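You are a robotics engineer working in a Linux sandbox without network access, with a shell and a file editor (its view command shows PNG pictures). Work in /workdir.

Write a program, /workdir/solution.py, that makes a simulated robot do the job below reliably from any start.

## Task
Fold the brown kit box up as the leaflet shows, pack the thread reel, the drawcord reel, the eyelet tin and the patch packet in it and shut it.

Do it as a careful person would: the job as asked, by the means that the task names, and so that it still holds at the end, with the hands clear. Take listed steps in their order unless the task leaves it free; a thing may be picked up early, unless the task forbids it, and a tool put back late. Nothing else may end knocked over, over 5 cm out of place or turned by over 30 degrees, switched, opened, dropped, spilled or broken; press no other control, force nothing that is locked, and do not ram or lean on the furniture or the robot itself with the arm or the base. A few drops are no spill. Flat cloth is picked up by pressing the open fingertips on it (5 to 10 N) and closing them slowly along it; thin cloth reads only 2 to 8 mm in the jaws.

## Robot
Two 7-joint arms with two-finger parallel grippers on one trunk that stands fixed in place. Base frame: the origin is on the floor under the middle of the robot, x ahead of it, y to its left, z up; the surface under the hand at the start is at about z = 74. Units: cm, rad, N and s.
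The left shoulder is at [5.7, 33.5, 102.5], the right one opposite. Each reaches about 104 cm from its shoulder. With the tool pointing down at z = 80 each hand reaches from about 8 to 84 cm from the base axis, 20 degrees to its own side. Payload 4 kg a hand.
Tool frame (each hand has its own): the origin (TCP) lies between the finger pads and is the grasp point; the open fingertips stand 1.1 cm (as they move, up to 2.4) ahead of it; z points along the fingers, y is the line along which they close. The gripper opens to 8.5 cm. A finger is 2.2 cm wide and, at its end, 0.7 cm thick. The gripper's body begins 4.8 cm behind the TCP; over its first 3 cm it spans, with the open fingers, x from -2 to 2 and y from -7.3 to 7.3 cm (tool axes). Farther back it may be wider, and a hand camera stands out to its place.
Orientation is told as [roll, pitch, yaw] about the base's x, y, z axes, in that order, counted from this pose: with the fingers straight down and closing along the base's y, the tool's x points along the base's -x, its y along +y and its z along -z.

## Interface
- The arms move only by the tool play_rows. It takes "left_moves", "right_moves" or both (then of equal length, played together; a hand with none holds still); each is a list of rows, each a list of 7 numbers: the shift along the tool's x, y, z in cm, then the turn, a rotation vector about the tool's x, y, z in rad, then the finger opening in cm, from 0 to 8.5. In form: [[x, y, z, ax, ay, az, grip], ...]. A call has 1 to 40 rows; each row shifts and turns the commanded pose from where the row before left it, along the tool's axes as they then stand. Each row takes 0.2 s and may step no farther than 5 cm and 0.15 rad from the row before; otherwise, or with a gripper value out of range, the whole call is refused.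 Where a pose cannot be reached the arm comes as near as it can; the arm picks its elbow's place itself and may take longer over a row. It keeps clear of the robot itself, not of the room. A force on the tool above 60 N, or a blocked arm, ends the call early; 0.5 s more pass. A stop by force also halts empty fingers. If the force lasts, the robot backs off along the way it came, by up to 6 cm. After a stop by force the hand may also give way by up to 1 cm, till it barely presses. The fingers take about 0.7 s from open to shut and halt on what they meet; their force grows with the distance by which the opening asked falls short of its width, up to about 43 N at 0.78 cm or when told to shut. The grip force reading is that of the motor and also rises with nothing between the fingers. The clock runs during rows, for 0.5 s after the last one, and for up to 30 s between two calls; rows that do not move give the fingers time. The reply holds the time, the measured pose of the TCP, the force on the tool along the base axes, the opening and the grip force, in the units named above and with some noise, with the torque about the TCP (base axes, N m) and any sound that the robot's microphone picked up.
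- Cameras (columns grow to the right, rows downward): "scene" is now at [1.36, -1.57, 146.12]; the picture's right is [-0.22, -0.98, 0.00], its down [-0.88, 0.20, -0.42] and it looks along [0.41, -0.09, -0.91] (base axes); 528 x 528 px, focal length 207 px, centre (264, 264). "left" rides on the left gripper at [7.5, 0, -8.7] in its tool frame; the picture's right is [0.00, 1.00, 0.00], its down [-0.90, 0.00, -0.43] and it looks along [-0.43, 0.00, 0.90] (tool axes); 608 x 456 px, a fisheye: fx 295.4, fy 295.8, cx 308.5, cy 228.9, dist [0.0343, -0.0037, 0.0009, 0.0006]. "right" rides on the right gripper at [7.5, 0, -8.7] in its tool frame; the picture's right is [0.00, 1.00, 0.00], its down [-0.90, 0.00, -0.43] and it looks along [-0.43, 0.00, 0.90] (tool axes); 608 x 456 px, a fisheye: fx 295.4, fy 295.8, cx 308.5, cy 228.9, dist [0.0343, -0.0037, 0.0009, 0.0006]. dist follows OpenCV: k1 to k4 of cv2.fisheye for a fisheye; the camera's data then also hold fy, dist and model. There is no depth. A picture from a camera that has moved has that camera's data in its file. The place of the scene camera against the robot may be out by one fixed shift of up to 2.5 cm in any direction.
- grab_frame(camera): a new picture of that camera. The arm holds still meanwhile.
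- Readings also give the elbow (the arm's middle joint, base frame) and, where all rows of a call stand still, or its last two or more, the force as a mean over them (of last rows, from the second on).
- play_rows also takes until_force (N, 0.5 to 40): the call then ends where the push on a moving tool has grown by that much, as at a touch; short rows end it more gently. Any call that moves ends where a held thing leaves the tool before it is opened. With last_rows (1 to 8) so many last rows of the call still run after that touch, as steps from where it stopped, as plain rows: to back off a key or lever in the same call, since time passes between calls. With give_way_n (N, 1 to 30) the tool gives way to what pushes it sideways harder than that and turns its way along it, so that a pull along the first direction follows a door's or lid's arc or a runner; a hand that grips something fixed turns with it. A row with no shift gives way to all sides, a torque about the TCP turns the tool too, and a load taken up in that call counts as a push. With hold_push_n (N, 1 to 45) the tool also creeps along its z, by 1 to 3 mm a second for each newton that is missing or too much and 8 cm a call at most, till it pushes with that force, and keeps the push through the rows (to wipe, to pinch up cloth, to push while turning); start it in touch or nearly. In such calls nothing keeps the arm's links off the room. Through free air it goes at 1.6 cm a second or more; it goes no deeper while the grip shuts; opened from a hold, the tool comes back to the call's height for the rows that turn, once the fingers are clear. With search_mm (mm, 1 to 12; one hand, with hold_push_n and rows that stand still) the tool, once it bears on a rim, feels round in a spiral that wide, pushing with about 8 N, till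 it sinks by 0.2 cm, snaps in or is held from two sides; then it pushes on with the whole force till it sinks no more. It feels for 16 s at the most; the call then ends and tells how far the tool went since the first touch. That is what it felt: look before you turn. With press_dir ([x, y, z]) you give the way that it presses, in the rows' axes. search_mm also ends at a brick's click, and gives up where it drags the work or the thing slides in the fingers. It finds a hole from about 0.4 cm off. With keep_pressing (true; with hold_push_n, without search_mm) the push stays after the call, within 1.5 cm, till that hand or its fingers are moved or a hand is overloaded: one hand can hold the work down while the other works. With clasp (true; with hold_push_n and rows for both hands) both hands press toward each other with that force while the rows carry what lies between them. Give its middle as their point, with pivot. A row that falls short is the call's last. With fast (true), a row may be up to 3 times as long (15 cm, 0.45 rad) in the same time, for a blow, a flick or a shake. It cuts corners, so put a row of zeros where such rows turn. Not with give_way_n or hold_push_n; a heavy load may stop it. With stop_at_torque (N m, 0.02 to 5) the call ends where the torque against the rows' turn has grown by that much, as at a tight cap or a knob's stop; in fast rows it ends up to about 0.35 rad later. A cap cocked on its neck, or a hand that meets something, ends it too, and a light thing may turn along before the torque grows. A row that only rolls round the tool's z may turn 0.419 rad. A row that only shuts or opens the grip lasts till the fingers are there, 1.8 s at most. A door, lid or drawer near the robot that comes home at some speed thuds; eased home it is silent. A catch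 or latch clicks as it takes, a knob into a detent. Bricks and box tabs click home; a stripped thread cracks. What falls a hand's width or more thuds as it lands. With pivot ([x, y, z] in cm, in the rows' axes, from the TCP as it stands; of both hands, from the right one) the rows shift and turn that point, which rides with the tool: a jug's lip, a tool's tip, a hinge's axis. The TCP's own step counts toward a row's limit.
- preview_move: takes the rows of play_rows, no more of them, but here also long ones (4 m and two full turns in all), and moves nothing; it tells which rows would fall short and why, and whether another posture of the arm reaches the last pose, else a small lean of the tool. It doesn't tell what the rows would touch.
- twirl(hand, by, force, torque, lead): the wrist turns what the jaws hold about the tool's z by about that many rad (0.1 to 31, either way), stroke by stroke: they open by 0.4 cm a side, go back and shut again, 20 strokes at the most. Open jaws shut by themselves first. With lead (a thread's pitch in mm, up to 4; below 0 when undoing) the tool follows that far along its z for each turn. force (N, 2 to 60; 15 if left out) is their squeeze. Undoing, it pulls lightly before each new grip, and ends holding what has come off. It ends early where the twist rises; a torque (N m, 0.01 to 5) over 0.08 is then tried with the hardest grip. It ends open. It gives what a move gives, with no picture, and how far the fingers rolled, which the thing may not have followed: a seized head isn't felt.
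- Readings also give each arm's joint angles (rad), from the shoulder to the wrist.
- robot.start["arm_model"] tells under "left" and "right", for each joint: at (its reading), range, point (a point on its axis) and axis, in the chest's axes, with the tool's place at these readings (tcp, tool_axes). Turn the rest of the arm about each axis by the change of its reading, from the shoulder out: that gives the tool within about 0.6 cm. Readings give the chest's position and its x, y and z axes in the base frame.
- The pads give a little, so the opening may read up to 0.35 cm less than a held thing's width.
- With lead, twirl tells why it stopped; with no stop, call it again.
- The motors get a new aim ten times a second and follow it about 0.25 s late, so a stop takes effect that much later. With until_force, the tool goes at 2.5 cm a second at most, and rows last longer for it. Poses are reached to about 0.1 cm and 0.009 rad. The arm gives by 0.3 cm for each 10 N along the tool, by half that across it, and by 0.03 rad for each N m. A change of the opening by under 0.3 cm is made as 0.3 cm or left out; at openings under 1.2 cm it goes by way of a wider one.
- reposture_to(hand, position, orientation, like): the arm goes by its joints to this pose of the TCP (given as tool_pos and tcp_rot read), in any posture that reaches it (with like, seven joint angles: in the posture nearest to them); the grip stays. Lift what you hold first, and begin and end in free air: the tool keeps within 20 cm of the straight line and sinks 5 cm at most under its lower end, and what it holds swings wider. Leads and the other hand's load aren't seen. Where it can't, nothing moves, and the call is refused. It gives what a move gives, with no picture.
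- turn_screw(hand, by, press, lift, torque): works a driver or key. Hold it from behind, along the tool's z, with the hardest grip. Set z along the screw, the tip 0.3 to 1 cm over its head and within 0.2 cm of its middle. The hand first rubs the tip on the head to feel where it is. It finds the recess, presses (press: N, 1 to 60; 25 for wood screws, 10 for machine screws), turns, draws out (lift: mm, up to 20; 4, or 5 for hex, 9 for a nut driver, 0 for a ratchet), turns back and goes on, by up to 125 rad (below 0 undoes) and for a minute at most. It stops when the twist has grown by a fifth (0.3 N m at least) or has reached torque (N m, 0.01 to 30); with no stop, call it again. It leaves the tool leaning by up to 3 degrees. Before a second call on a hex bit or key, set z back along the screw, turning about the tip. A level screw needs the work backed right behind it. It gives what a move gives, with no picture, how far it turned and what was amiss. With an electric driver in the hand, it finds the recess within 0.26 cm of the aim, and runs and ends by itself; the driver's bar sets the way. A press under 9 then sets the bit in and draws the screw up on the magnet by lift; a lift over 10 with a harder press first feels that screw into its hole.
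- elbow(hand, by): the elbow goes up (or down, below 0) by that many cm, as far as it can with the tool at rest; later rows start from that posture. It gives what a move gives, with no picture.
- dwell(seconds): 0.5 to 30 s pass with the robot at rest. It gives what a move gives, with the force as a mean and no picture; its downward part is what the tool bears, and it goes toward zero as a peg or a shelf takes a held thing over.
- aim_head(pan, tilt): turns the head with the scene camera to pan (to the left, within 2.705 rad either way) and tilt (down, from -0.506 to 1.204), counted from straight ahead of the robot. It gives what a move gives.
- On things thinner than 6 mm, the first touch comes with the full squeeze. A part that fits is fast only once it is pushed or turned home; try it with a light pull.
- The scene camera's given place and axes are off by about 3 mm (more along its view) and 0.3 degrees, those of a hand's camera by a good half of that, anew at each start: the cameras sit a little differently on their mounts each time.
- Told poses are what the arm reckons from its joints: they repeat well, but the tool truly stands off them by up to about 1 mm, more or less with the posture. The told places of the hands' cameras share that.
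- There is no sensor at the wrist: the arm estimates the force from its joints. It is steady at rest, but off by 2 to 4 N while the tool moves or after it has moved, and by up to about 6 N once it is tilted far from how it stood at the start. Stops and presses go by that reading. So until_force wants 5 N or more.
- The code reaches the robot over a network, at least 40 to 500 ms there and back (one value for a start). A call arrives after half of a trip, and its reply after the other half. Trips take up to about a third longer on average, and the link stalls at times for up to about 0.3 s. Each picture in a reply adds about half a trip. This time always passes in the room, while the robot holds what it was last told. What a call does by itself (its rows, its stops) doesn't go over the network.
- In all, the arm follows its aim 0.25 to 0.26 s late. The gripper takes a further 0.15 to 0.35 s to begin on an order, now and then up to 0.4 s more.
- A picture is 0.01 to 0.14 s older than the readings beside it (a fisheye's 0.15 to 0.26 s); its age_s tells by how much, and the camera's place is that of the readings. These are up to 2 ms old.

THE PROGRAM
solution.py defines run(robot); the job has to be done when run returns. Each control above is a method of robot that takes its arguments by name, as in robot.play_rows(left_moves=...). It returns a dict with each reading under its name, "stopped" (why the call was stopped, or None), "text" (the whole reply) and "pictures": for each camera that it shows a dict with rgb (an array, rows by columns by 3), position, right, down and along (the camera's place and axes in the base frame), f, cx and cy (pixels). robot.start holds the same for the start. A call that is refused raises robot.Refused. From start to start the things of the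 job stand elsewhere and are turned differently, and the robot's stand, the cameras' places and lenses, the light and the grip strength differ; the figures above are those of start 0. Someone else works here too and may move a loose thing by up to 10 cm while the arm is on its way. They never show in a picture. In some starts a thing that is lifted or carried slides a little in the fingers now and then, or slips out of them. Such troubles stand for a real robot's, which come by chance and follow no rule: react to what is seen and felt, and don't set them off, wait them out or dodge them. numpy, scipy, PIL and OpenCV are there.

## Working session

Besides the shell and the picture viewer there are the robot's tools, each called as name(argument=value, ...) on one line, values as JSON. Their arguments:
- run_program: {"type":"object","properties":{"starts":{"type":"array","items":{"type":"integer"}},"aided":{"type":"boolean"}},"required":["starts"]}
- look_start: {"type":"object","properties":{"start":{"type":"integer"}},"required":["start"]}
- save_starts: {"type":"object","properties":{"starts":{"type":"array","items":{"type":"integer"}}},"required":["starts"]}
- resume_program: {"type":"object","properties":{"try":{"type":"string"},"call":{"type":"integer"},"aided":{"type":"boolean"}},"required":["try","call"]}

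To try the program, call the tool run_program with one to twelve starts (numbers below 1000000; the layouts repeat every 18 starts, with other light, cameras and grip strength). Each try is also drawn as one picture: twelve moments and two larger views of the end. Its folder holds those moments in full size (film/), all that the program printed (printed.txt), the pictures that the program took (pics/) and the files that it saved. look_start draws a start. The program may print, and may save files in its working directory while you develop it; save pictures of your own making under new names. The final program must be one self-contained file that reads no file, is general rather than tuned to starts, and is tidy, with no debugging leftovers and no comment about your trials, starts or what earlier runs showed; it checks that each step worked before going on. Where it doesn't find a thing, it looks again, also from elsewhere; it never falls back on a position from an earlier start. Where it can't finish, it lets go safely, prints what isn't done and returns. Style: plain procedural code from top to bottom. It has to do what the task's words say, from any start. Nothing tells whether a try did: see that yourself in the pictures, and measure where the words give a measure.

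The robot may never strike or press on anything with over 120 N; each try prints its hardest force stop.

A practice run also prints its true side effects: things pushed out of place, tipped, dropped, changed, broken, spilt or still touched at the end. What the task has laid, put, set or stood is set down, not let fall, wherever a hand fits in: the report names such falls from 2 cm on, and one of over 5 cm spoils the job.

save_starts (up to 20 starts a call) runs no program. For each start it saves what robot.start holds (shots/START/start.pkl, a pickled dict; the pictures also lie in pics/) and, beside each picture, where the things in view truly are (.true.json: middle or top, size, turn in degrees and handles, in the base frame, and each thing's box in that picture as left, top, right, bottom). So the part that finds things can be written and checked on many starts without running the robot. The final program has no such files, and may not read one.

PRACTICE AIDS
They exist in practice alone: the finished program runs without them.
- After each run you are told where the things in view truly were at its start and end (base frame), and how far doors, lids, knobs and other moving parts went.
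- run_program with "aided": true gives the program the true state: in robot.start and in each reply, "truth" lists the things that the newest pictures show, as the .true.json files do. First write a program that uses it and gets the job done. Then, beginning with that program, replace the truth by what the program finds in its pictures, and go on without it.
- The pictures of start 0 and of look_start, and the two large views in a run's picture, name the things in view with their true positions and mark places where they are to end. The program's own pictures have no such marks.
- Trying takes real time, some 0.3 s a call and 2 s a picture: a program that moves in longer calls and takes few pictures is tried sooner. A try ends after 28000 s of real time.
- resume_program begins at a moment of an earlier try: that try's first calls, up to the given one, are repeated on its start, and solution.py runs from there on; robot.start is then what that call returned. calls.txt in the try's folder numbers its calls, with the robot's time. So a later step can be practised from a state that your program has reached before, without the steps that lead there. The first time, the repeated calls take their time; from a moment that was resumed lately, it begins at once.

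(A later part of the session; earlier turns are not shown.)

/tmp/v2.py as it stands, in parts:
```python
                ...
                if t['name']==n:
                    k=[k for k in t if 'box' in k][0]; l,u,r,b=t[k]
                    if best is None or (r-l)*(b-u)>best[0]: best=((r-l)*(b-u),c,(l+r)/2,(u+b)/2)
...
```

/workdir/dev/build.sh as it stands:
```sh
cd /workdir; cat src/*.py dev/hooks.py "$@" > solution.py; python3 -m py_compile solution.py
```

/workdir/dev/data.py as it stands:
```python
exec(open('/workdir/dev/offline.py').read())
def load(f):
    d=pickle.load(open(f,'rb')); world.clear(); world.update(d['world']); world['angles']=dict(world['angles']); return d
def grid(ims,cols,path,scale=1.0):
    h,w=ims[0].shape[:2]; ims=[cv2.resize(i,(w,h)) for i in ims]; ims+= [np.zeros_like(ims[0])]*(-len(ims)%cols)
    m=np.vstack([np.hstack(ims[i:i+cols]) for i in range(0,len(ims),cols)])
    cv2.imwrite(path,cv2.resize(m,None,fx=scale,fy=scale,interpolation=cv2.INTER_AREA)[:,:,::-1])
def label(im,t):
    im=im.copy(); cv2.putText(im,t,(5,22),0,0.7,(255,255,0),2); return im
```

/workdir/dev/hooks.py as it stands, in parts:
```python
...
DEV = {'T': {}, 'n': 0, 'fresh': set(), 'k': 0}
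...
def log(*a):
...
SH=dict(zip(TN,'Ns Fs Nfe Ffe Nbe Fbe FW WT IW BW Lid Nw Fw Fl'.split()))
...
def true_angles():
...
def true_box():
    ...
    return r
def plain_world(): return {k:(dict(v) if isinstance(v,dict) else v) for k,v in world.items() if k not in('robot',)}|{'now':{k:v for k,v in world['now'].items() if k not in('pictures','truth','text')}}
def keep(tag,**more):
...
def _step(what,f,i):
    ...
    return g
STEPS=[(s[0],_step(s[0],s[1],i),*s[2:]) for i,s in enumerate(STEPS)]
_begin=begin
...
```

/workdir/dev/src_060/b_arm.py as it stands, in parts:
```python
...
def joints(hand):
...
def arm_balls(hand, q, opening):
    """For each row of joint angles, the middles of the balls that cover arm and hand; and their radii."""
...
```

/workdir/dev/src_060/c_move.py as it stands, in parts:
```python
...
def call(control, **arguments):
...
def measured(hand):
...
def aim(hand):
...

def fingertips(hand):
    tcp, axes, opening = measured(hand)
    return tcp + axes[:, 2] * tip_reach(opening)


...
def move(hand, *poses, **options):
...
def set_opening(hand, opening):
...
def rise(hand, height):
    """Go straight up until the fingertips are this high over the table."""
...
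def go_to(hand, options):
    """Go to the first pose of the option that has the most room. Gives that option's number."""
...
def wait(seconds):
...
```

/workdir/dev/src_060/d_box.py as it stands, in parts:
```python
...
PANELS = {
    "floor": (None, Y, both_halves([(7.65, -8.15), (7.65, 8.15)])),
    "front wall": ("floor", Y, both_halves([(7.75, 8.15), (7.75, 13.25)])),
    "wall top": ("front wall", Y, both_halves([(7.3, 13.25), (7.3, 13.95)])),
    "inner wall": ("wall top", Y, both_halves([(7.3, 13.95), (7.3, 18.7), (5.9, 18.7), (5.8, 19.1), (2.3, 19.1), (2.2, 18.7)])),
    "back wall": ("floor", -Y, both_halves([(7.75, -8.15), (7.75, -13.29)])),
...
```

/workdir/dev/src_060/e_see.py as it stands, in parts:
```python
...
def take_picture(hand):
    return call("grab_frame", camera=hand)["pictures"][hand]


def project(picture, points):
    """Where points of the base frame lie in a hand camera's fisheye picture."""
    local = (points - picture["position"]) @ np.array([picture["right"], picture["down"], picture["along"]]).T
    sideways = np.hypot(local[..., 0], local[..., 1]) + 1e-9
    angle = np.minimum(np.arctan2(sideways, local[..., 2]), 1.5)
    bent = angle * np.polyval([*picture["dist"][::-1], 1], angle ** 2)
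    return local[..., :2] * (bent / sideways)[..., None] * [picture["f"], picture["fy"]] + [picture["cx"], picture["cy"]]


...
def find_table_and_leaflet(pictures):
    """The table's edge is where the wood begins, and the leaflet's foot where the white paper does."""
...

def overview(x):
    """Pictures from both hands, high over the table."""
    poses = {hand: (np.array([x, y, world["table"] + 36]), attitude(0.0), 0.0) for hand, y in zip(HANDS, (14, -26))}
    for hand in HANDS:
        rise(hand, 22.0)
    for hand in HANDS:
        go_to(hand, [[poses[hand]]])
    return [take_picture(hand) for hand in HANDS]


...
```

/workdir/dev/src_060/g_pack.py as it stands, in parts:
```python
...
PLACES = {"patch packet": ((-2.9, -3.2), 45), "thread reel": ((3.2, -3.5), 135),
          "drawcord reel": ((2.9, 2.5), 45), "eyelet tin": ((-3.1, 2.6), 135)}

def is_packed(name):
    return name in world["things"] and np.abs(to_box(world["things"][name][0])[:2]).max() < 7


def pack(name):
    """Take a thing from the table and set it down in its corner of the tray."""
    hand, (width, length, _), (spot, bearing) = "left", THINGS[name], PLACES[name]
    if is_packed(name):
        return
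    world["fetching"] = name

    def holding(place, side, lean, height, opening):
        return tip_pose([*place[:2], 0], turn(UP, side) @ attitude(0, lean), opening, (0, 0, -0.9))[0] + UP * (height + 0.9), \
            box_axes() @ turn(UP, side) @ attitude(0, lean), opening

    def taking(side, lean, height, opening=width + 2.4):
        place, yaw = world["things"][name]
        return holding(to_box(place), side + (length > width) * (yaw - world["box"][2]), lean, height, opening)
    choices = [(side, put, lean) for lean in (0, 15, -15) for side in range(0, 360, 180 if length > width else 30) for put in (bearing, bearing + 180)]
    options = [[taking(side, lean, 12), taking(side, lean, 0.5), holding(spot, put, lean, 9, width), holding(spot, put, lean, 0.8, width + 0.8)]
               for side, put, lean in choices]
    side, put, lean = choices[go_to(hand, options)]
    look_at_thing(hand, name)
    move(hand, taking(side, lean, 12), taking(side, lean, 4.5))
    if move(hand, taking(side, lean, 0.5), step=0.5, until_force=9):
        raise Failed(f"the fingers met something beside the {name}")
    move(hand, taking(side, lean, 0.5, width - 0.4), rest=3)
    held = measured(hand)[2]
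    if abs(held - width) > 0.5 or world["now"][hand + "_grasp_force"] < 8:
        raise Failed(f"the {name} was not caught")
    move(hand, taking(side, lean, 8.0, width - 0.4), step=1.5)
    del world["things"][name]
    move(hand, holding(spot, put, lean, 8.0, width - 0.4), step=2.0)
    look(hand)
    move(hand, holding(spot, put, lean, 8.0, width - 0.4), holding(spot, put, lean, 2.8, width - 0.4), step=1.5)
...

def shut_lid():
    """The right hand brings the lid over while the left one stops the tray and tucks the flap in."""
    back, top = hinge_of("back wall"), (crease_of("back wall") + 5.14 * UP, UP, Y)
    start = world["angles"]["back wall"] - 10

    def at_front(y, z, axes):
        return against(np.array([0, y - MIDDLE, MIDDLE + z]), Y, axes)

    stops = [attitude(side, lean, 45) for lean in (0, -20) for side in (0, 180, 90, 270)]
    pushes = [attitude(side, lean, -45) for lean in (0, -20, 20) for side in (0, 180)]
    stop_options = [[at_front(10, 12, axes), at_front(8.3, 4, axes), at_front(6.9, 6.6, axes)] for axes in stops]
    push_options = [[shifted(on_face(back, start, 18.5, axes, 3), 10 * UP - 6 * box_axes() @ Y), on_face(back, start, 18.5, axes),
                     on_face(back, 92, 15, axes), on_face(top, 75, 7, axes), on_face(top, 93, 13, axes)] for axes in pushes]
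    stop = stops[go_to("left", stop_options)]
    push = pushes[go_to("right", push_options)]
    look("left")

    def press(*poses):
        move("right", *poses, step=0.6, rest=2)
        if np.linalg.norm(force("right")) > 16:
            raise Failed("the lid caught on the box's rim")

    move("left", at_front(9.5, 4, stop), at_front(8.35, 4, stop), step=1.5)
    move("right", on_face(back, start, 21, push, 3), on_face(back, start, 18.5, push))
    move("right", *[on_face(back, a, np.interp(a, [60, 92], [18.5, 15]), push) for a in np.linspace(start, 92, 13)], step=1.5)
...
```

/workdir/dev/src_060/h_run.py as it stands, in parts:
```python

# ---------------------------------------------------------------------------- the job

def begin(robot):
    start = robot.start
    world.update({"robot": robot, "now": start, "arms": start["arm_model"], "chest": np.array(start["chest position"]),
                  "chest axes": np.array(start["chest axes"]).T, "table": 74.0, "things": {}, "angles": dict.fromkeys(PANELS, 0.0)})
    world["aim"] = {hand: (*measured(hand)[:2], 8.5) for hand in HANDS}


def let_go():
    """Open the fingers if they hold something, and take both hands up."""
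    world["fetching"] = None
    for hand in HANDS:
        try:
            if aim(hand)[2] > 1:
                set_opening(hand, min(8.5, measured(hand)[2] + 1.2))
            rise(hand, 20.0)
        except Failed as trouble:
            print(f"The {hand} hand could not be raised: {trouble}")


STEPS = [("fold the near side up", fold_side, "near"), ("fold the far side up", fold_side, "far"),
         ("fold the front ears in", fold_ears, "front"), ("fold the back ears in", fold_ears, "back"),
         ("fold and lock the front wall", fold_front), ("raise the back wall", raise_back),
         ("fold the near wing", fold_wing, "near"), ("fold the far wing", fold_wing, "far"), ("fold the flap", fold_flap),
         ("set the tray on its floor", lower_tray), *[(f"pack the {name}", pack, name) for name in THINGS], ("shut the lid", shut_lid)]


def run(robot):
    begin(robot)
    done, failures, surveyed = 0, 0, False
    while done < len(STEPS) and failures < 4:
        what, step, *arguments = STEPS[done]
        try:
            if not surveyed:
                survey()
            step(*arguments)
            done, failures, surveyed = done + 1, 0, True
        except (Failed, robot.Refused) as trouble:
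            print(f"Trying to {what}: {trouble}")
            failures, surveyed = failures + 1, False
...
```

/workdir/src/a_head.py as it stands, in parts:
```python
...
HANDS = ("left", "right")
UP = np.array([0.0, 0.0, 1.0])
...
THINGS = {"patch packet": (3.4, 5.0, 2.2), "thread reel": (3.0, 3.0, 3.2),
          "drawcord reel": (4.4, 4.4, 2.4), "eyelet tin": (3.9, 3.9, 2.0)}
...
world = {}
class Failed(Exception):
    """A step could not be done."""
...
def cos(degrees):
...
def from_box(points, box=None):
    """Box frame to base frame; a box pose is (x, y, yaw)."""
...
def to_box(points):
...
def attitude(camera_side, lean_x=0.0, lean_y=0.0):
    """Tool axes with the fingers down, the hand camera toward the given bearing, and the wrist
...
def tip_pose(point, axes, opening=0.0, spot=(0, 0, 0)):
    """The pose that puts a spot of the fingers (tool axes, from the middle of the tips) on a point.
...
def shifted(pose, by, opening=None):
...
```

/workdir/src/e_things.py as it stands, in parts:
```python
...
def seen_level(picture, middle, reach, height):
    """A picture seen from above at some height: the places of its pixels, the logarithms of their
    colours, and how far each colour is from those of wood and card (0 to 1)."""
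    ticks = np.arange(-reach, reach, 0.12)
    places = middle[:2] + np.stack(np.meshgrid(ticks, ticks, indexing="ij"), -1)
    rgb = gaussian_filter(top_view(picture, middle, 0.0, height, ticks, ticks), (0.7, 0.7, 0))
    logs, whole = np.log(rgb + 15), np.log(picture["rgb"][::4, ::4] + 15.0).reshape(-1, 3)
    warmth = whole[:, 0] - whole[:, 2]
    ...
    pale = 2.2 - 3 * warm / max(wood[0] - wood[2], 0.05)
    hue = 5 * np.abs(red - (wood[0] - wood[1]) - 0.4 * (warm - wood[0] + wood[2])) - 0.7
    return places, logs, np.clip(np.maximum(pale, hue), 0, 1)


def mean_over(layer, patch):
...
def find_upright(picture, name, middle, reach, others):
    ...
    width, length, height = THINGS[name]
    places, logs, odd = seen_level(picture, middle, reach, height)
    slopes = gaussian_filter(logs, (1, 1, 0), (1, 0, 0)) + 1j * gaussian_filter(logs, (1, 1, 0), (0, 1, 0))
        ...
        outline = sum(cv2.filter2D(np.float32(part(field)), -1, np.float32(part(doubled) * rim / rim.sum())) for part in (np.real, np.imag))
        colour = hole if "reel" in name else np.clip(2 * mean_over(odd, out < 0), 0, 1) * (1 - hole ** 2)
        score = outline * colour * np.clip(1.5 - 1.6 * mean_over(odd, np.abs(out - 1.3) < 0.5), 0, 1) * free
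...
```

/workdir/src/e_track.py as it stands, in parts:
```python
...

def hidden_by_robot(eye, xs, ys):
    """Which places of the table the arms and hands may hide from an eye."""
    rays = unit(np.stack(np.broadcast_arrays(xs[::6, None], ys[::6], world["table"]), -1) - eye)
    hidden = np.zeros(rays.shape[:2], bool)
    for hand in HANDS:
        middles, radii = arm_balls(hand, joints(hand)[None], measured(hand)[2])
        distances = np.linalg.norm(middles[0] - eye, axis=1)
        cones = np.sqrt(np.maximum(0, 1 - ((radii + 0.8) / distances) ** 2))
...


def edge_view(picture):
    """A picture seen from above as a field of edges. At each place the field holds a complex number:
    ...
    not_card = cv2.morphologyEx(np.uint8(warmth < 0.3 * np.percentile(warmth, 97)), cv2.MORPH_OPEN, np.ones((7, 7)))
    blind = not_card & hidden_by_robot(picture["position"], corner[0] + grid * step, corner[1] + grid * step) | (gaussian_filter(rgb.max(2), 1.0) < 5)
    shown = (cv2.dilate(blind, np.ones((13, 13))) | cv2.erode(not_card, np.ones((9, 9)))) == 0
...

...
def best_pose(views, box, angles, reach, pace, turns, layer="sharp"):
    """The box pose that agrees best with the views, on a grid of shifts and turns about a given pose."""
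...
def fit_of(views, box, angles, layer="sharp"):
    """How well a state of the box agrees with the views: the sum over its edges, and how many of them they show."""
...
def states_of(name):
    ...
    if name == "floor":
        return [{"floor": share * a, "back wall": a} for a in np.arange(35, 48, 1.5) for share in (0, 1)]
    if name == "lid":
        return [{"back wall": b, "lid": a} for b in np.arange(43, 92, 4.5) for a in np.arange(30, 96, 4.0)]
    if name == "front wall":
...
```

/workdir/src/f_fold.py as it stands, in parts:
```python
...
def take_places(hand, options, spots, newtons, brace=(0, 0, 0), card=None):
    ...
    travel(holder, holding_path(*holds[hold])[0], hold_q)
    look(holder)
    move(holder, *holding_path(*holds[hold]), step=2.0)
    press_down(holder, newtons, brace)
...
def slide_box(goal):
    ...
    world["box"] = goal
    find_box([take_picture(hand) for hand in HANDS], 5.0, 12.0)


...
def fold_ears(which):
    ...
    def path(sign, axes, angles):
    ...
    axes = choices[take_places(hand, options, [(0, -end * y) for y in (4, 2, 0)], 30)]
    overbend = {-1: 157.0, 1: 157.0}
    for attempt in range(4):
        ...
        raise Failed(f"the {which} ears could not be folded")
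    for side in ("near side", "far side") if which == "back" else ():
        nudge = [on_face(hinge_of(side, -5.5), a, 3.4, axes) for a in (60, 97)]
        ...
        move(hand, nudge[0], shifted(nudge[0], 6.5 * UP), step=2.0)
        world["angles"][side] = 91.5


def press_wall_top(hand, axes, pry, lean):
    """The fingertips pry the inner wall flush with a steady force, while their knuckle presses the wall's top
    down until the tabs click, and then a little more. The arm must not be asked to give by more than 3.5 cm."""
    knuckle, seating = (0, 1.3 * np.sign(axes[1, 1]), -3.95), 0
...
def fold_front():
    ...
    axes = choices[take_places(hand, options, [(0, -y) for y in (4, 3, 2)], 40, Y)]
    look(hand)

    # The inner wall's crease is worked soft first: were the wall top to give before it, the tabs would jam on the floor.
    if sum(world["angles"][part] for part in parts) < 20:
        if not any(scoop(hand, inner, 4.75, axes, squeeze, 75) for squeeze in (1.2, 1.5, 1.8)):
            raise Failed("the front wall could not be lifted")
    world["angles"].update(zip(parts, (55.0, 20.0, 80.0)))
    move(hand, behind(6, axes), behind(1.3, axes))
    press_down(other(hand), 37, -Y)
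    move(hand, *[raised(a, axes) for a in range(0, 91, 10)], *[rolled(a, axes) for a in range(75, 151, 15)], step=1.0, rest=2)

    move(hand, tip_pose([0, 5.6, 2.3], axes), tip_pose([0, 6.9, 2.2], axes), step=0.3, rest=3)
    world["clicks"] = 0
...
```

View /workdir/pics/m.png

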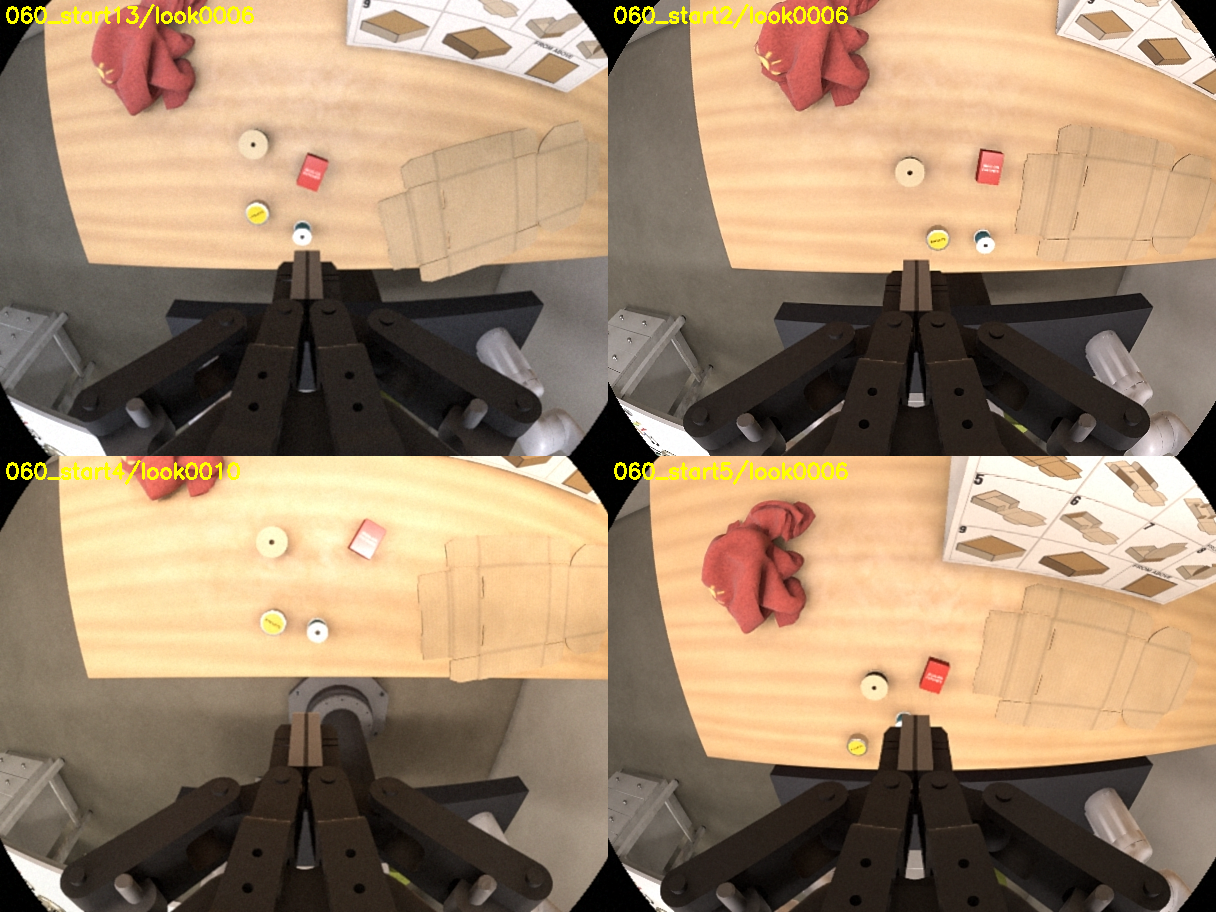

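```bash
cd /workdir && python - <<'E'
import json
for t in json.load(open('shots/0/pics/000_left.true.json'))['things']:
    if 'tin' in t['name'] or 'top' == t['name'][-3:]: print(t)
E
sed -i "s/k=\[k for k in t if 'box' in k\]\[0\]; l,u,r,b=t\[k\]/l,u,r,b=[v for v in t.values() if isinstance(v,list) and len(v)==4][0]/" /tmp/v2.py; python /tmp/v2.py
```

```text
{'name': 'eyelet tin', 'centre': [35.1, 23.8, 75.0], 'size': [3.9, 3.9, 2.0], 'yaw': -78.0, 'tilt': 0, 'foot_top_z': [74.0, 76.0], 'box': [269, 49, 300, 79]}
{'name': 'brown kit box wall top', 'centre': [43.0, -7.5, 74.1], 'moves': 'turns', 'axis': [0.97, 0.23, 0.0], 'pivot': [43.1, -7.9, 74.1], 'now': -0.0, 'shut_open': [90.0, 0.0], 'box': [73, 87, 126, 182]}
{'name': 'red long-sleeved top', 'centre': [64.1, 39.3, 76.4], 'corners': [[54.4, 33.4, 74.2], [71.8, 29.4, 74.2], [71.5, 44.1, 74.3], [59.5, 46.2, 75.3]], 'top_z': 82.8, 'own_corners': [[65.4, 48.9, 74.5], [72.9, 30.7, 74.3], [66.5, 35.0, 74.8], [58.6, 38.8, 74.3]], 'lies_open': 0.2, 'neck': [70.7, 41.7, 74.1], 'box': [319, 195, 436, 308]}Traceback (most recent call last):
  File "/tmp/v2.py", line 10, in <module>
    l,u,r,b=[v for v in t.values() if isinstance(v,list) and len(v)==4][0]
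            ~~~~~~~~~~~~~~~~~~~~~~~~~~~~~~~~~~~~~~~~~~~~~~~~~~~~~~~~~~~^^^
IndexError: list index out of range
```

```bash
cd /workdir && sed -i "s/l,u,r,b=\[v for.*/l,u,r,b=t.get('box',(0,0,0,0))/" /tmp/v2.py; python /tmp/v2.py
```

```text
(no output)
```

View /workdir/pics/m.png

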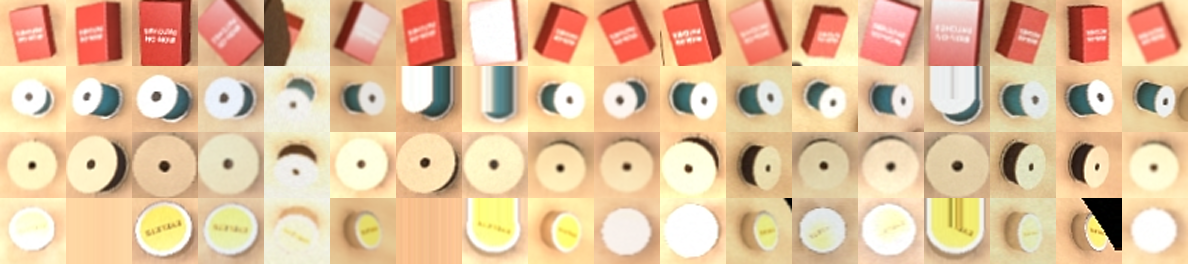

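```bash
cd /workdir && python - <<'E'
import re
s=open('src/e_things.py').read()
s=s.replace('''    return places, logs, np.clip(np.maximum(pale, hue), 0, 1)
''','''    return places, logs, np.clip(np.maximum(pale, hue), 0, 1), np.clip(4 * (red - wood[0] + wood[1]), 0, 1)
''').replace('''colours, and how far each colour is from those of wood and card (0 to 1)."""''','''colours, how unlike wood and card each colour is, and how much redder (both 0 to 1)."""''')
s=s.replace("places, logs, odd = seen_level","places, logs, odd, red = seen_level")
s=s.replace('''np.clip(2 * mean_over(odd, out < 0), 0, 1) * (1 - hole ** 2)''','''np.clip(2 * mean_over(odd - red * ("tin" in name), out < 0), 0, 1) * (1 - hole ** 2)''')
open('src/e_things.py','w').write(s)
E
(python dev/evalthings.py 0 > /tmp/t0.txt &  python dev/evalthings.py 1 > /tmp/t1.txt; wait); cat /tmp/t0.txt /tmp/t1.txt
```

```text
   060_start13/look0006_all eyelet tin 0.92 0.37 [ 71.2 -45. ] 0.9 0
   060_start13/look0047_all eyelet tin 0.87 0.44 [ 35.92 -29.28] 1.0 0
   060_start13/look0072_all eyelet tin 0.89 0.46 [ 35.8  -29.52] 1.0 0
patch packet 47 true [1.15 1.18 1.3 ] false [0.76 0.87] err [0.16 0.73] 5.0
thread reel 47 true [0.77 1.33 1.63] false [0.41 0.57] err [0.11 0.54] 0.0
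drawcord reel 47 true [1.42 1.61 1.68] false [0.46 0.74] err [0.18 0.34] 0.0
eyelet tin 47 true [0.76 0.79 0.9 ] false [0.43 0.56] err [0.18 1.05] 0.0
   061_start2/look0285_thing patch packet 1.25 0.89 [65.46 -7.26] 0.1 0
patch packet 8 true [1.21 1.24 1.36] false [0.66 0.89] err [0.28 0.4 ] 4.0
thread reel 9 true [1.77 1.78 1.97] false [0.4  0.59] err [0.23 0.37] 0.0
drawcord reel 8 true [1.06 1.1  1.54] false [0.31 0.37] err [0.24 0.57] 0.0
eyelet tin 8 true [0.75 0.85 1.12] false [0.35 0.47] err [0.21 0.52] 0.0
```

```bash
cd /workdir && mkdir -p old && cp -r src old/src_061 && mv src/e_see.py src/e1_see.py && mv src/e_things.py src/e2_things.py && mv src/e_track.py src/e3_track.py && python - <<'E'
def sub(f,*pairs):
    s=open(f).read()
    for a,b in pairs:
        assert s.count(a)==1,(f,a,s.count(a))
        s=s.replace(a,b)
    open(f,'w').write(s)
s=open('src/e1_see.py').read()
s=s[:s.index('\n\ndef overview(x):')]
open('src/e1_see.py','w').write(s)
sub('src/e1_see.py',('''    return call("grab_frame", camera=hand)["pictures"][hand]
''','''    """A hand camera's picture with its axes, its corrected place, and the balls that cover the arms at that moment."""
    picture = dict(call("grab_frame", camera=hand)["pictures"][hand])
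    picture["axes"] = np.array([picture["right"], picture["down"], picture["along"]])
    picture["position"] = picture["position"] - world["camera offsets"].get(hand, np.zeros(3)) @ picture["axes"]
    picture["arms"] = [arm_balls(each, joints(each)[None], measured(each)[2]) for each in HANDS]
    return picture
'''),('''np.array([picture["right"], picture["down"], picture["along"]]).T
''','''picture["axes"].T
'''))
sub('src/e3_track.py',('''def hidden_by_robot(eye, xs, ys):
    """Which places of the table the arms and hands may hide from an eye."""
''','''def hidden_by_robot(picture, xs, ys):
    """Which places of the table the arms and hands may hide in a picture."""
    eye = picture["position"]
'''),('''    for hand in HANDS:
        middles, radii = arm_balls(hand, joints(hand)[None], measured(hand)[2])
''','''    for middles, radii in picture["arms"]:
'''),('hidden_by_robot(picture["position"], ','hidden_by_robot(picture, '),
('for a in np.arange(35, 48, 1.5) for share in (0, 1)]','for a in (0, *np.arange(35, 48, 1.5)) for share in (0, 1)]'),
('for a in np.arange(30, 96, 4.0)]','for a in np.arange(0, 96, 4.5)]'))
open('src/e4_find.py','w').write('''

# ---------------------------------------------------------------------------- looking

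CAMERA = (7.5, 0, -11.1)  # from the shut fingertips, in tool axes
LEAST_SCORES = {"patch packet": 0.95, "thread reel": 0.68, "drawcord reel": 0.85, "eyelet tin": 0.62}


def find_box(pictures, parts=(), reach=11.0, turns=20.0):
    """Find the box about its last known pose, and the angles of the named parts. True if it was made out."""
    box, angles, quality = fit_box([edge_view(picture) for picture in pictures], world["box"], parts, reach, turns)
    if quality > 0.08:
        world["box"], world["angles"] = box, angles
    return quality > 0.08


def look(hand, *parts):
    """Check with a hand's camera that the box is where it should be, and measure the named parts."""
    expected = world["box"]
    if not find_box([take_picture(hand)], parts):
        raise Failed("the box could not be made out")
    if np.linalg.norm((world["box"] - expected) * [1, 1, 0.3]) > 2.5:
        raise Failed("the box has moved")


def camera_to(hand, eye, bearings):
    """Take a hand's camera to a point of the box frame, with the fingers down."""
    go_to(hand, [[tip_pose(eye, attitude(side), 0.0, CAMERA)] for side in bearings])


def find_thing(pictures, name, middle, reach, strictness):
    """Find a thing about a place, away from the other things. True if it was made out."""
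    others = [place for each, (place, _) in world["things"].items() if each != name]
    score, place, bearing = max((find_upright(picture, name, middle, reach, others) for picture in pictures), key=lambda each: each[0])
    if score > strictness * LEAST_SCORES[name]:
        world["things"][name] = place, bearing
    return score > strictness * LEAST_SCORES[name]


def look_at_thing(hand, name):
    """Check from close by that a thing is where it should be."""
    expected = world["things"][name][0]
    if not find_thing([take_picture(hand)], name, expected, 4.9, 0.75) or np.linalg.norm(world["things"][name][0] - expected) > 2.5:
        raise Failed(f"the {name} is not where it should be")


def apparent_middle(picture):
    """Where the middle of the flat blank seems to lie in a picture; its height follows from its size."""
    view, angles, found = edge_view(picture), world["angles"], []
    box = fit_box([view], world["box"], (), 11.0, 20.0)[0]
    for lift in np.arange(-1.0, 1.01, 0.1):
        scale = 1 - lift / view["eye"][2]
        lifted = dict(view, eye=view["eye"] - lift * UP, step=view["step"] * scale, corner=view["corner"] * scale + view["eye"][:2] * (1 - scale))
        pose = best_pose([lifted], box, angles, 0.48, 0.04, [0.0])
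        found.append((fit_of([lifted], pose, angles)[0], *from_box([0, -5, lift], pose)))
    return np.array(max(found)[1:])


def calibrate_cameras():
    """A hand camera sits a little off its told place. That offset shows when it sees the blank from opposite sides."""
    for hand in HANDS:
        slopes, seen = [], []
        for side in (0, 180) if hand not in world["camera offsets"] else ():
            camera_to(hand, [4.5 * cos(side), -5, 27], [side + by for by in (0, 20, -20, 40, -40, 60, -60)])
            picture = take_picture(hand)
            slopes.append(np.column_stack([picture["axes"].T, X, Y]))
            seen.append(apparent_middle(picture) - UP * world["table"])
        if seen:
            offset = np.linalg.lstsq(np.vstack(slopes), np.concatenate(seen), rcond=None)[0][:3]
            if np.linalg.norm(offset) > 1.1:
                raise Failed("the box has moved")
            world["camera offsets"][hand] = offset
            look(hand)


def overview(x):
    """Pictures from both hands, high over the table."""
    for hand in HANDS:
        rise(hand, 22.0)
    for hand, y in zip(HANDS, (14, -26)):
        go_to(hand, [[(np.array([np.clip(x, 36, 62), y, world["table"] + 36]), attitude(0.0), 0.0)]])
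    return [take_picture(hand) for hand in HANDS]


def find_all(pictures, parts, strictness):
    """Find the box, the angles of the named parts and the things. True if all were made out."""
    first = "box" not in world
    if first:
        world["box"] = np.array([world["edge"][0][0] + 22, -18.0, 0.0])
    if not find_box(pictures, parts, *((27.0, 50.0) if first else (14.0, 40.0))):
        if first:
            del world["box"]
        return False
    world["things"] = {name: (from_box([*PLACES[name][0], 0]), 0.0) for name in world["packed"]}
    return all([find_thing(pictures, name, np.array([52.0, 0, 0]), 45.0, strictness) for name in THINGS if name not in world["packed"]])


def survey(parts):
    """Find the table's edge, the leaflet, the box and the things. Each try uses the pictures from two places."""
    pictures = overview(world["edge"][0][0] + 29 if "edge" in world else 54)
    for ahead, strictness in ((19, 1.0), (35, 0.9), (24, 0.8), (14, 0.7)):
        if "leaflet" not in world:
            find_table_and_leaflet(pictures[-2:])
        pictures = pictures[-2:] + overview(ahead + (world["edge"][0][0] if "edge" in world else 25))
        if "leaflet" in world and find_all(pictures, parts, strictness):
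            return calibrate_cameras()
    raise Failed("the box or the things could not be found")
''')
sub('src/f_fold.py',
('    look(holder)\n','    look(holder, *["floor"] * (world["angles"]["back wall"] > 20))\n'),
('''    find_box([take_picture(hand) for hand in HANDS], 5.0, 12.0)
''','''    if not find_box([take_picture(hand) for hand in HANDS]):
        raise Failed("the box could not be made out")
'''))
s=open('src/f_fold.py').read()
a=s.index('    overbend = {-1: 157.0'); b=s.index('    for side in ("near side", "far side") if which')
s=s[:a]+'''    look(hand)
    for sign, name in names.items():
        if world["angles"][name] < 76:
            overbend = 157 if world["angles"][name] < 45 else 168
            start = path(sign, axes, [-80])[0]
            move(hand, shifted(start, 7 * UP), start)
            move(hand, *path(sign, axes, np.linspace(-80, overbend, 16)), step=1.2, rest=2)
            wait(4)
            move(hand, *path(sign, axes, np.linspace(overbend, 65, 8)), step=1.5)
            rise(hand, 9.0)
            world["angles"][name] = 91.0
'''+s[b:]
s=s.replace('''        world["angles"][side] = 91.5
''','''        world["angles"][side] = 91.5
    camera_to(hand, [0, 18 * end, 24], (90 * end, 45 * end, 135 * end, 0, 180))
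    look(hand, *names.values(), "near side", "far side")
    if min(world["angles"][name] for name in names.values()) < 76:
        raise Failed(f"the {which} ears sprang back")
''')
open('src/f_fold.py','w').write(s)
sub('src/g_pack.py',
('''def is_packed(name):
    return name in world["things"] and np.abs(to_box(world["things"][name][0])[:2]).max() < 7
''','''def lower(hand, above, down):
    """Take what the hand holds over a place and down until it touches. True if it got about that far."""
    move(hand, above, step=2.0)
    move(hand, down, step=0.5, until_force=6)
    return measured(hand)[0][2] - down[0][2] < 1.7
'''),
('''    if is_packed(name):
        return
''','''    if np.abs(to_box(world["things"][name][0])[:2]).max() < 7:
        return world["packed"].add(name)
'''))
s=open('src/g_pack.py').read()
a=s.index('    move(hand, taking(side, lean, 0.5, width - 0.4), rest=3)'); b=s.index('def shut_lid')
s=s[:a]+'''    grip = width - 0.4
    move(hand, taking(side, lean, 0.5, grip), rest=3)
    if abs(measured(hand)[2] - width) > 0.5 or not is_holding(hand):
        raise Failed(f"the {name} was not caught")
    move(hand, taking(side, lean, 7.5, grip), step=1.5)
    move(hand, holding(spot, put, lean, 7.5, grip), step=2.0)
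    if not (find_box([take_picture(hand)]) and lower(hand, holding(spot, put, lean, 7.5, grip), holding(spot, put, lean, 0.6, grip))):
        rise(hand, 7.5)
        lower(hand, taking(side, lean, 7.5, grip), taking(side, lean, 0.3, grip))
        raise Failed(f"the {name} could not be set down in the box")
    set_opening(hand, width + 0.8)
    rise(hand, 13.0)
    world["things"][name] = from_box([*spot, 0]), 0.0
    look_at_thing(hand, name)
    world["packed"].add(name)


'''+s[b:]
s=s.replace('''    look("left")
    move("left", at_front(9, 7''','''    world["angles"].update({"back wall": 91.0, "lid": 72.0})
    find_box([take_picture("left")], (), 1.5, 4.0)
    move("left", at_front(9, 7''')
open('src/g_pack.py','w').write(s)
sub('src/c_move.py',('''def fingertips(hand):''','''def is_holding(hand):
    return aim(hand)[2] > 1 and measured(hand)[2] > aim(hand)[2] + 0.1 and world["now"][hand + "_grasp_force"] > 8


def fingertips(hand):'''))
open('src/h_run.py','w').write('''

# ---------------------------------------------------------------------------- the job

def begin(robot):
    start = robot.start
    world.update({"robot": robot, "now": start, "arms": start["arm_model"], "chest": np.array(start["chest position"]),
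                  "chest axes": np.array(start["chest axes"]).T, "table": 74.0, "camera offsets": {},
                  "angles": dict.fromkeys(PANELS, 0.0), "things": {}, "packed": set()})
    world["aim"] = {hand: (*measured(hand)[:2], 8.5) for hand in HANDS}


def let_go():
    """Set down what the fingers hold, open them, and take both hands up."""
    world["fetching"] = None
    for hand in HANDS:
        try:
            if is_holding(hand):
                lower(hand, aim(hand), shifted(aim(hand), UP * (world["table"] + 0.3 - fingertips(hand)[2])))
            if aim(hand)[2] > 1:
                set_opening(hand, min(8.5, measured(hand)[2] + 1.2))
            rise(hand, 20.0)
        except (Failed, world["robot"].Refused) as trouble:
            print(f"The {hand} hand could not be raised: {trouble}")


# Each step: what it does, the parts of the box that it may leave anyhow if it fails, its function and its arguments.
STEPS = [
    ("fold the near side up", ["near side"], fold_side, "near"),
    ("fold the far side up", ["far side"], fold_side, "far"),
    ("fold the front ears in", [], fold_ears, "front"),
    ("fold the back ears in", [], fold_ears, "back"),
    ("fold and lock the front wall", ["front wall"], fold_front),
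    ("raise the back wall", ["floor"], raise_back),
    ("fold the near wing", ["floor", "near wing"], fold_wing, "near"),
    ("fold the far wing", ["floor", "far wing"], fold_wing, "far"),
    ("fold the flap", ["floor", "flap"], fold_flap),
    ("set the tray on its floor", ["floor"], lower_tray),
    *[(f"pack the {name}", [], pack, name) for name in THINGS],
    ("shut the lid", ["lid"], shut_lid),
]


def run(robot):
    begin(robot)
    done, failures, surveyed = 0, 0, False
    while done < len(STEPS) and failures < 4:
        what, parts, step, *arguments = STEPS[done]
        try:
            if not surveyed:
                survey(parts if "box" in world else [])
            step(*arguments)
            done, failures, surveyed = done + 1, 0, True
        except (Failed, robot.Refused) as trouble:
            print(f"Trying to {what}: {trouble}")
            failures, surveyed = failures + 1, False
            let_go()
    let_go()
    print("Not done: " + "; ".join(step[0] for step in STEPS[done:]) if done < len(STEPS) else "The box is folded, packed and shut.")
''')
sub('dev/hooks.py',('STEPS=[(s[0],_step(s[0],s[1],i),*s[2:])','STEPS=[(s[0],s[1],_step(s[0],s[2],i),*s[3:])'),
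("def plain_world(): return {k:(dict(v) if isinstance(v,dict) else v)","def plain_world(): return {k:(v.copy() if isinstance(v,(dict,set)) else v)"))
open('dev/hooks.py','a').write('''_find_box=find_box
def find_box(pictures,parts=(),*a):
    keep('box',pics=pictures,names=parts,args=a); t=time.time(); DEV['q']=None; ok=_find_box(pictures,parts,*a)
    s=f"   box {world['box']} q{DEV['q']:.2f} "+' '.join(f"{SH.get(n,n)}={world['angles'][n]:.0f}" for n in list(parts)+['back wall']*('floor' in parts or 'lid' in parts))
    b=true_box() if DEV['T'] else None
    if b is not None:
        e=world['box']-b; A=true_angles(); bad={SH.get(n,n):(round(world['angles'][n]),round(A[n])) for n in A if abs(A[n]-world['angles'][n])>(5 if n in parts else 14)}
        s+=f" err{e}"+(f" OFF {bad}" if bad or np.abs(e*[1,1,0.3]).max()>0.4 else '')
    log(s+('' if ok else ' NOT FOUND')); return ok
_fit_box=fit_box
def fit_box(*a):
    r=_fit_box(*a); DEV['q']=r[2]; return r
_find_thing=find_thing
def find_thing(pictures,name,middle,reach,strict):
    if len(pictures)==1: keep('thing',pics=pictures,name=name)
    DEV['s']=0; ok=_find_thing(pictures,name,middle,reach,strict); s=f"   thing {name} s{DEV['s']:.2f} "
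    if ok:
        s+=f"{world['things'][name][0][:2]}"
        if name in DEV['T']: e=(world['things'][name][0]-DEV['T'][name]['centre'])[:2]; s+=f" err{e}"+' OFF'*bool(np.abs(e).max()>0.5)
    log(s+('' if ok else ' NOT FOUND')); return ok
_find_upright=find_upright
def find_upright(*a):
    r=_find_upright(*a); DEV['s']=max(DEV.get('s',0),r[0]); return r
_apparent_middle=apparent_middle
def apparent_middle(p):
    keep('cal',pics=[p]); r=_apparent_middle(p); b=true_box() if DEV['T'] else None
    log('   apparent',r,r-from_box([0,-5,0],b) if b is not None else ''); return r
_survey=survey
def survey(parts):
    try: _survey(parts)
    except Failed as e: log('   FAILED survey',e); raise
    log('   edge',world['edge'][0],'leaflet',world['leaflet'][0],world['camera offsets'])
''')
E
cat dev/mock.py dev/mockall.sh dev/mkresume.py; grep -h "fingers\|w[0-9]" runs/061_start2/log.txt | grep pack | head -12
```

```text
import sys,pickle,json,glob,time,os
sys.path.insert(0,'/workdir/dev'); import vis
for f in sorted(glob.glob('/workdir/src/*.py')): exec(compile(open(f).read(),f,'exec'))
np.set_printoptions(precision=1,suppress=True,linewidth=200)
V=len(sys.argv)>2 and sys.argv[2]=='v'
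class Mock:
    class Refused(Exception): pass
    def __init__(s,st): s.start=st; s.now=dict(st,stopped=None,text=''); s.calls=0
    def put(s,h,tcp,axes,w,q=None):
        if q is None:
            q0=np.array(s.now[h+'_joint angles'])[None]; pts=forward(h,q0)[0][0]
            side=unit(np.cross(UP,pts[5]-pts[1])); sw=np.array([(pts[3]-pts[1])@side])
            q,m=inverse(h,tcp[None],axes[None],sw,q0); q=q[0]
            if m[0]>0.5 or (np.abs(q)>np.abs(world['arms'][h]['range']).max(1)).any(): s.bad=(h,round(m[0],1),q)
        s.now=dict(s.now); s.now.update({h+'_tool_pos':tcp,h+'_tcp_rot':Rotation.from_matrix(axes@TOOL_DOWN).as_euler('xyz'),h+'_opening':w,h+'_joint angles':q,h+'_grasp_force':20})
        world['now']=s.now
    def play_rows(s,**a):
        s.calls+=1; s.bad=None
        for h in HANDS:
            if h+'_moves' in a:
                tcp,axes,w=measured(h)
                for k,r in enumerate(a[h+'_moves']):
                    assert np.linalg.norm(r[:3])<=5 and np.linalg.norm(r[3:6])<=0.15 and 0<=r[6]<=8.5
                    tcp=tcp+axes@r[:3]; axes=axes@Rotation.from_rotvec(r[3:6]).as_matrix()
                    if k%6==5 or k==len(a[h+'_moves'])-1: s.put(h,tcp,axes,r[6])
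                g=ball_gap(*arm_balls(h,joints(h)[None],r[6]),*[x.squeeze() for x in arm_balls(other(h),joints(other(h))[None],aim(other(h))[2])])[0]
                if g<0: note(f'hands {g:.1f}')
                g=room_gap(*arm_balls(h,joints(h)[None],r[6]))[0]
                if g<0: note(f'room {g:.1f}')
        if s.bad: note(f'IK {s.bad}')
        return s.now
    def reposture_to(s,hand,position,orientation,like):
        s.calls+=1; g=sweep_gap(hand,joints(hand),np.array(like),0.0)
        if g<0.5: note(f'sweep {g:.1f}')
        s.put(hand,np.array(position),Rotation.from_euler('xyz',orientation).as_matrix()@TOOL_DOWN,s.now[hand+'_opening'],np.array(like)); return s.now
    def dwell(s,seconds): return s.now
def note(t):
    f=sys._getframe(2); n=[]
    while f.f_code.co_name!='run':
        if f.f_code.co_name not in('move','move_hands','call','g'): n.append(f'{f.f_code.co_name}')
        f=f.f_back
    print('     !',t,'<'.join(n[:3]))
_c=call
def call(control,**a):
    r=_c(control,**a); world['clicks']=2; return r
def look(hand,*n): pass
def look_at_thing(h,n): pass
def take_picture(h): pass
def find_box(*a): return True
def scoop(*a): return True
def press_down(*a): pass
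def survey():
    b=world.pop('box'); overview(52); world['box']=b
_sl=slide_box
def slide_box(g): print('     slide',world['box'],'->',g,[round(room_for(s,g[None])[0],1).item() for s in FINGER_SPOTS]); _sl(g)
for _n in ('best_way','best_pair'):
    def _w(f=globals()[_n],n=_n):
        def g(*a,**k):
            r=f(*a,**k)
            if r[-1]<0.3 or V: note(f'margin {a[0]} {r[-1]:.1f} {[int(x[0]) for x in r[:2]] if n=="best_pair" else r[0]}')
            if r[-1]<0 and n=='best_pair':
                for h,o,(i,q) in ((a[0],a[1],r[0]),(other(a[0]),a[2],r[1])): print('       ',h,[why(h,p,q,(r[1][1],a[2][r[1][0]][-1]) if h==a[0] else None) for p in o[i]])
                raise SystemExit if len(sys.argv)>2 else Failed('x')
            return r
        return g
    globals()[_n]=_w()
def why(h,p,q0,o):
    def sol(h,p,q0):
        pts=forward(h,q0[None])[0][0]; sw=np.array([(pts[3]-pts[1])@unit(np.cross(UP,pts[5]-pts[1]))]); return inverse(h,p[0][None],p[1][None],sw,q0[None].copy())
    q,m=sol(h,p,q0); pg=''
    if o:
        B=arm_balls(other(h),sol(other(h),o[1],o[0])[0],0); A=arm_balls(h,q,p[2]); D=np.linalg.norm(A[0][0][:,None]-B[0][0],axis=2)-A[1][:,None]-B[1]; pg=f' pair {D.min():.1f} {[int(x) for x in np.unravel_index(D.argmin(),D.shape)]}'
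    pass; q=(q+np.pi)%(2*np.pi)-np.pi; L=np.array(world['arms'][h]['range']); L[3,0]=.45
    d=15*np.minimum(q-L[:,0],L[:,1]-q)[0]; b=arm_balls(h,q,p[2]); T=world['things']; g=room_gap(*b)[0]; world['things']={}; g2=room_gap(*b)[0]; world['things']=T
    return f"j{d.argmin()+1}:{d.min():.1f} room {g:.1f}/{g2:.1f} miss {m[0]:.1f}"+pg
_b=begin
def begin(robot):
    global project
    _b(robot); T={}
    for c in ['scene','left','right']:
        for t in json.load(open(f'/workdir/shots/{I}/pics/000_{c}.true.json'))['things']: T[t['name']]=t
    b=T['brown kit box']; world['box']=np.array([b['centre'][0],b['centre'][1],(b['yaw'])%360-180])
    for n in THINGS: world['things'][n]=(np.array([*T[n]['centre'][:2],74.]),T[n]['yaw']+90.)
    project=vis.project; ok=find_table_and_leaflet([vis.load(f'/workdir/shots/{I}/pics/000_scene.png')])
    if not ok: world['leaflet']=(np.array([65.,-14,74]),np.array([[0, sin(30), cos(30)], [1, 0, 0], [0, cos(30), -sin(30)]]),np.array([[-21, 0, 0], [21, 30.5, 1.0]]))
    world['edge'][0][0]-=0.8; world['leaflet'][0][0]-=1.8
    print(I,ok,'box',world['box'],'edge',world['edge'][0][0].round(1),'leaflet',world['leaflet'][0][:2])
for I in eval(sys.argv[1]):
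    t=time.time(); m=Mock(pickle.load(open(f'/workdir/shots/{I}/start.pkl','rb'))); world.clear(); run(m); print('   ',m.calls,'calls',round(time.time()-t),'s')
cd /workdir; (OMP_NUM_THREADS=1 python dev/mock.py 'range(9)' > /tmp/a.txt 2>&1 &  OMP_NUM_THREADS=1 python dev/mock.py 'range(9,18)' > /tmp/b.txt 2>&1; wait); cat /tmp/a.txt /tmp/b.txt | grep -v "^The box is\|calls" | uniq | cut -c1-150
"""python dev/mkresume.py runs/NNN_startK CALL [step]  -> /tmp/resume.py"""
import sys,glob,pickle,base64,zlib
d,c=sys.argv[1],int(sys.argv[2])
f=sorted(glob.glob(f'{d}/state{c:04d}_*.pkl'))
if f: w=pickle.load(open(f[-1],'rb')); i=int(f[-1].split('_')[-1][:-4])
else: w=pickle.load(open(glob.glob(f'{d}/look{c:04d}_*.pkl')[0],'rb'))['world']; i=0
if len(sys.argv)>3: i=int(sys.argv[3])
w['now']={}
b=base64.b64encode(zlib.compress(pickle.dumps(w))).decode()
open('/tmp/resume.py','w').write(f'''
import base64,zlib
def begin(robot):
    global survey
    world.update(pickle.loads(zlib.decompress(base64.b64decode("{b}")))); world['robot']=robot; world['now']=robot.start; DEV['n']={c}; dev_take(robot.start)
    real=survey
    def survey():
        global survey
        survey=real
STEPS=STEPS[{i}:]
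''')
print('step',i)
#286 pack<g l[ 4.5 21.5  4.4] F[ 0 -3  3] w5.88 g0
#287 pack<g l[ 4.5 21.5  0.5] F[ 1 -1  1] w5.88 g0
#288 pack<g l[ 4.5 21.5  0.5] F[ 0 -2  1] w3.33 g17
#289 pack<g l[ 4.5 21.5  8. ] F[-1 -2  0] w3.33 g17 patch=[49.5  2.9 82.6  0. ]
#290 pack<g l[-2.9 -3.2  8. ] F[ 0 -2 -2] w3.33 g18 patch=[ 42.6 -21.8  82.5   0. ]
#292 pack<g l[-2.9 -3.2  2.8] F[ 2 -1  1] w3.33 g18 patch=[ 42.5 -21.9  77.4   0. ]
#293 pack<g l[-2.9 -3.2  0.9] F[-1 -1  3] w3.33 g18 patch=[ 42.5 -21.9  75.4   0. ] touch
#294 set_opening<pack l[-2.9 -3.2  1. ] F[-1 -1  3] w4.23 g0
#295 rise<pack l[-2.9 -3.1 13. ] F[ 1 -1  0] w4.23 g0
#300 pack<g l[-8.1 21.8  4.4] F[-1 -2  2] w5.43 g0
#301 pack<g l[-8.1 21.7  0.5] F[-1 -1  3] w5.43 g0
#302 pack<g l[-8.1 21.8  0.5] F[-1 -3  2] w2.91 g18
```

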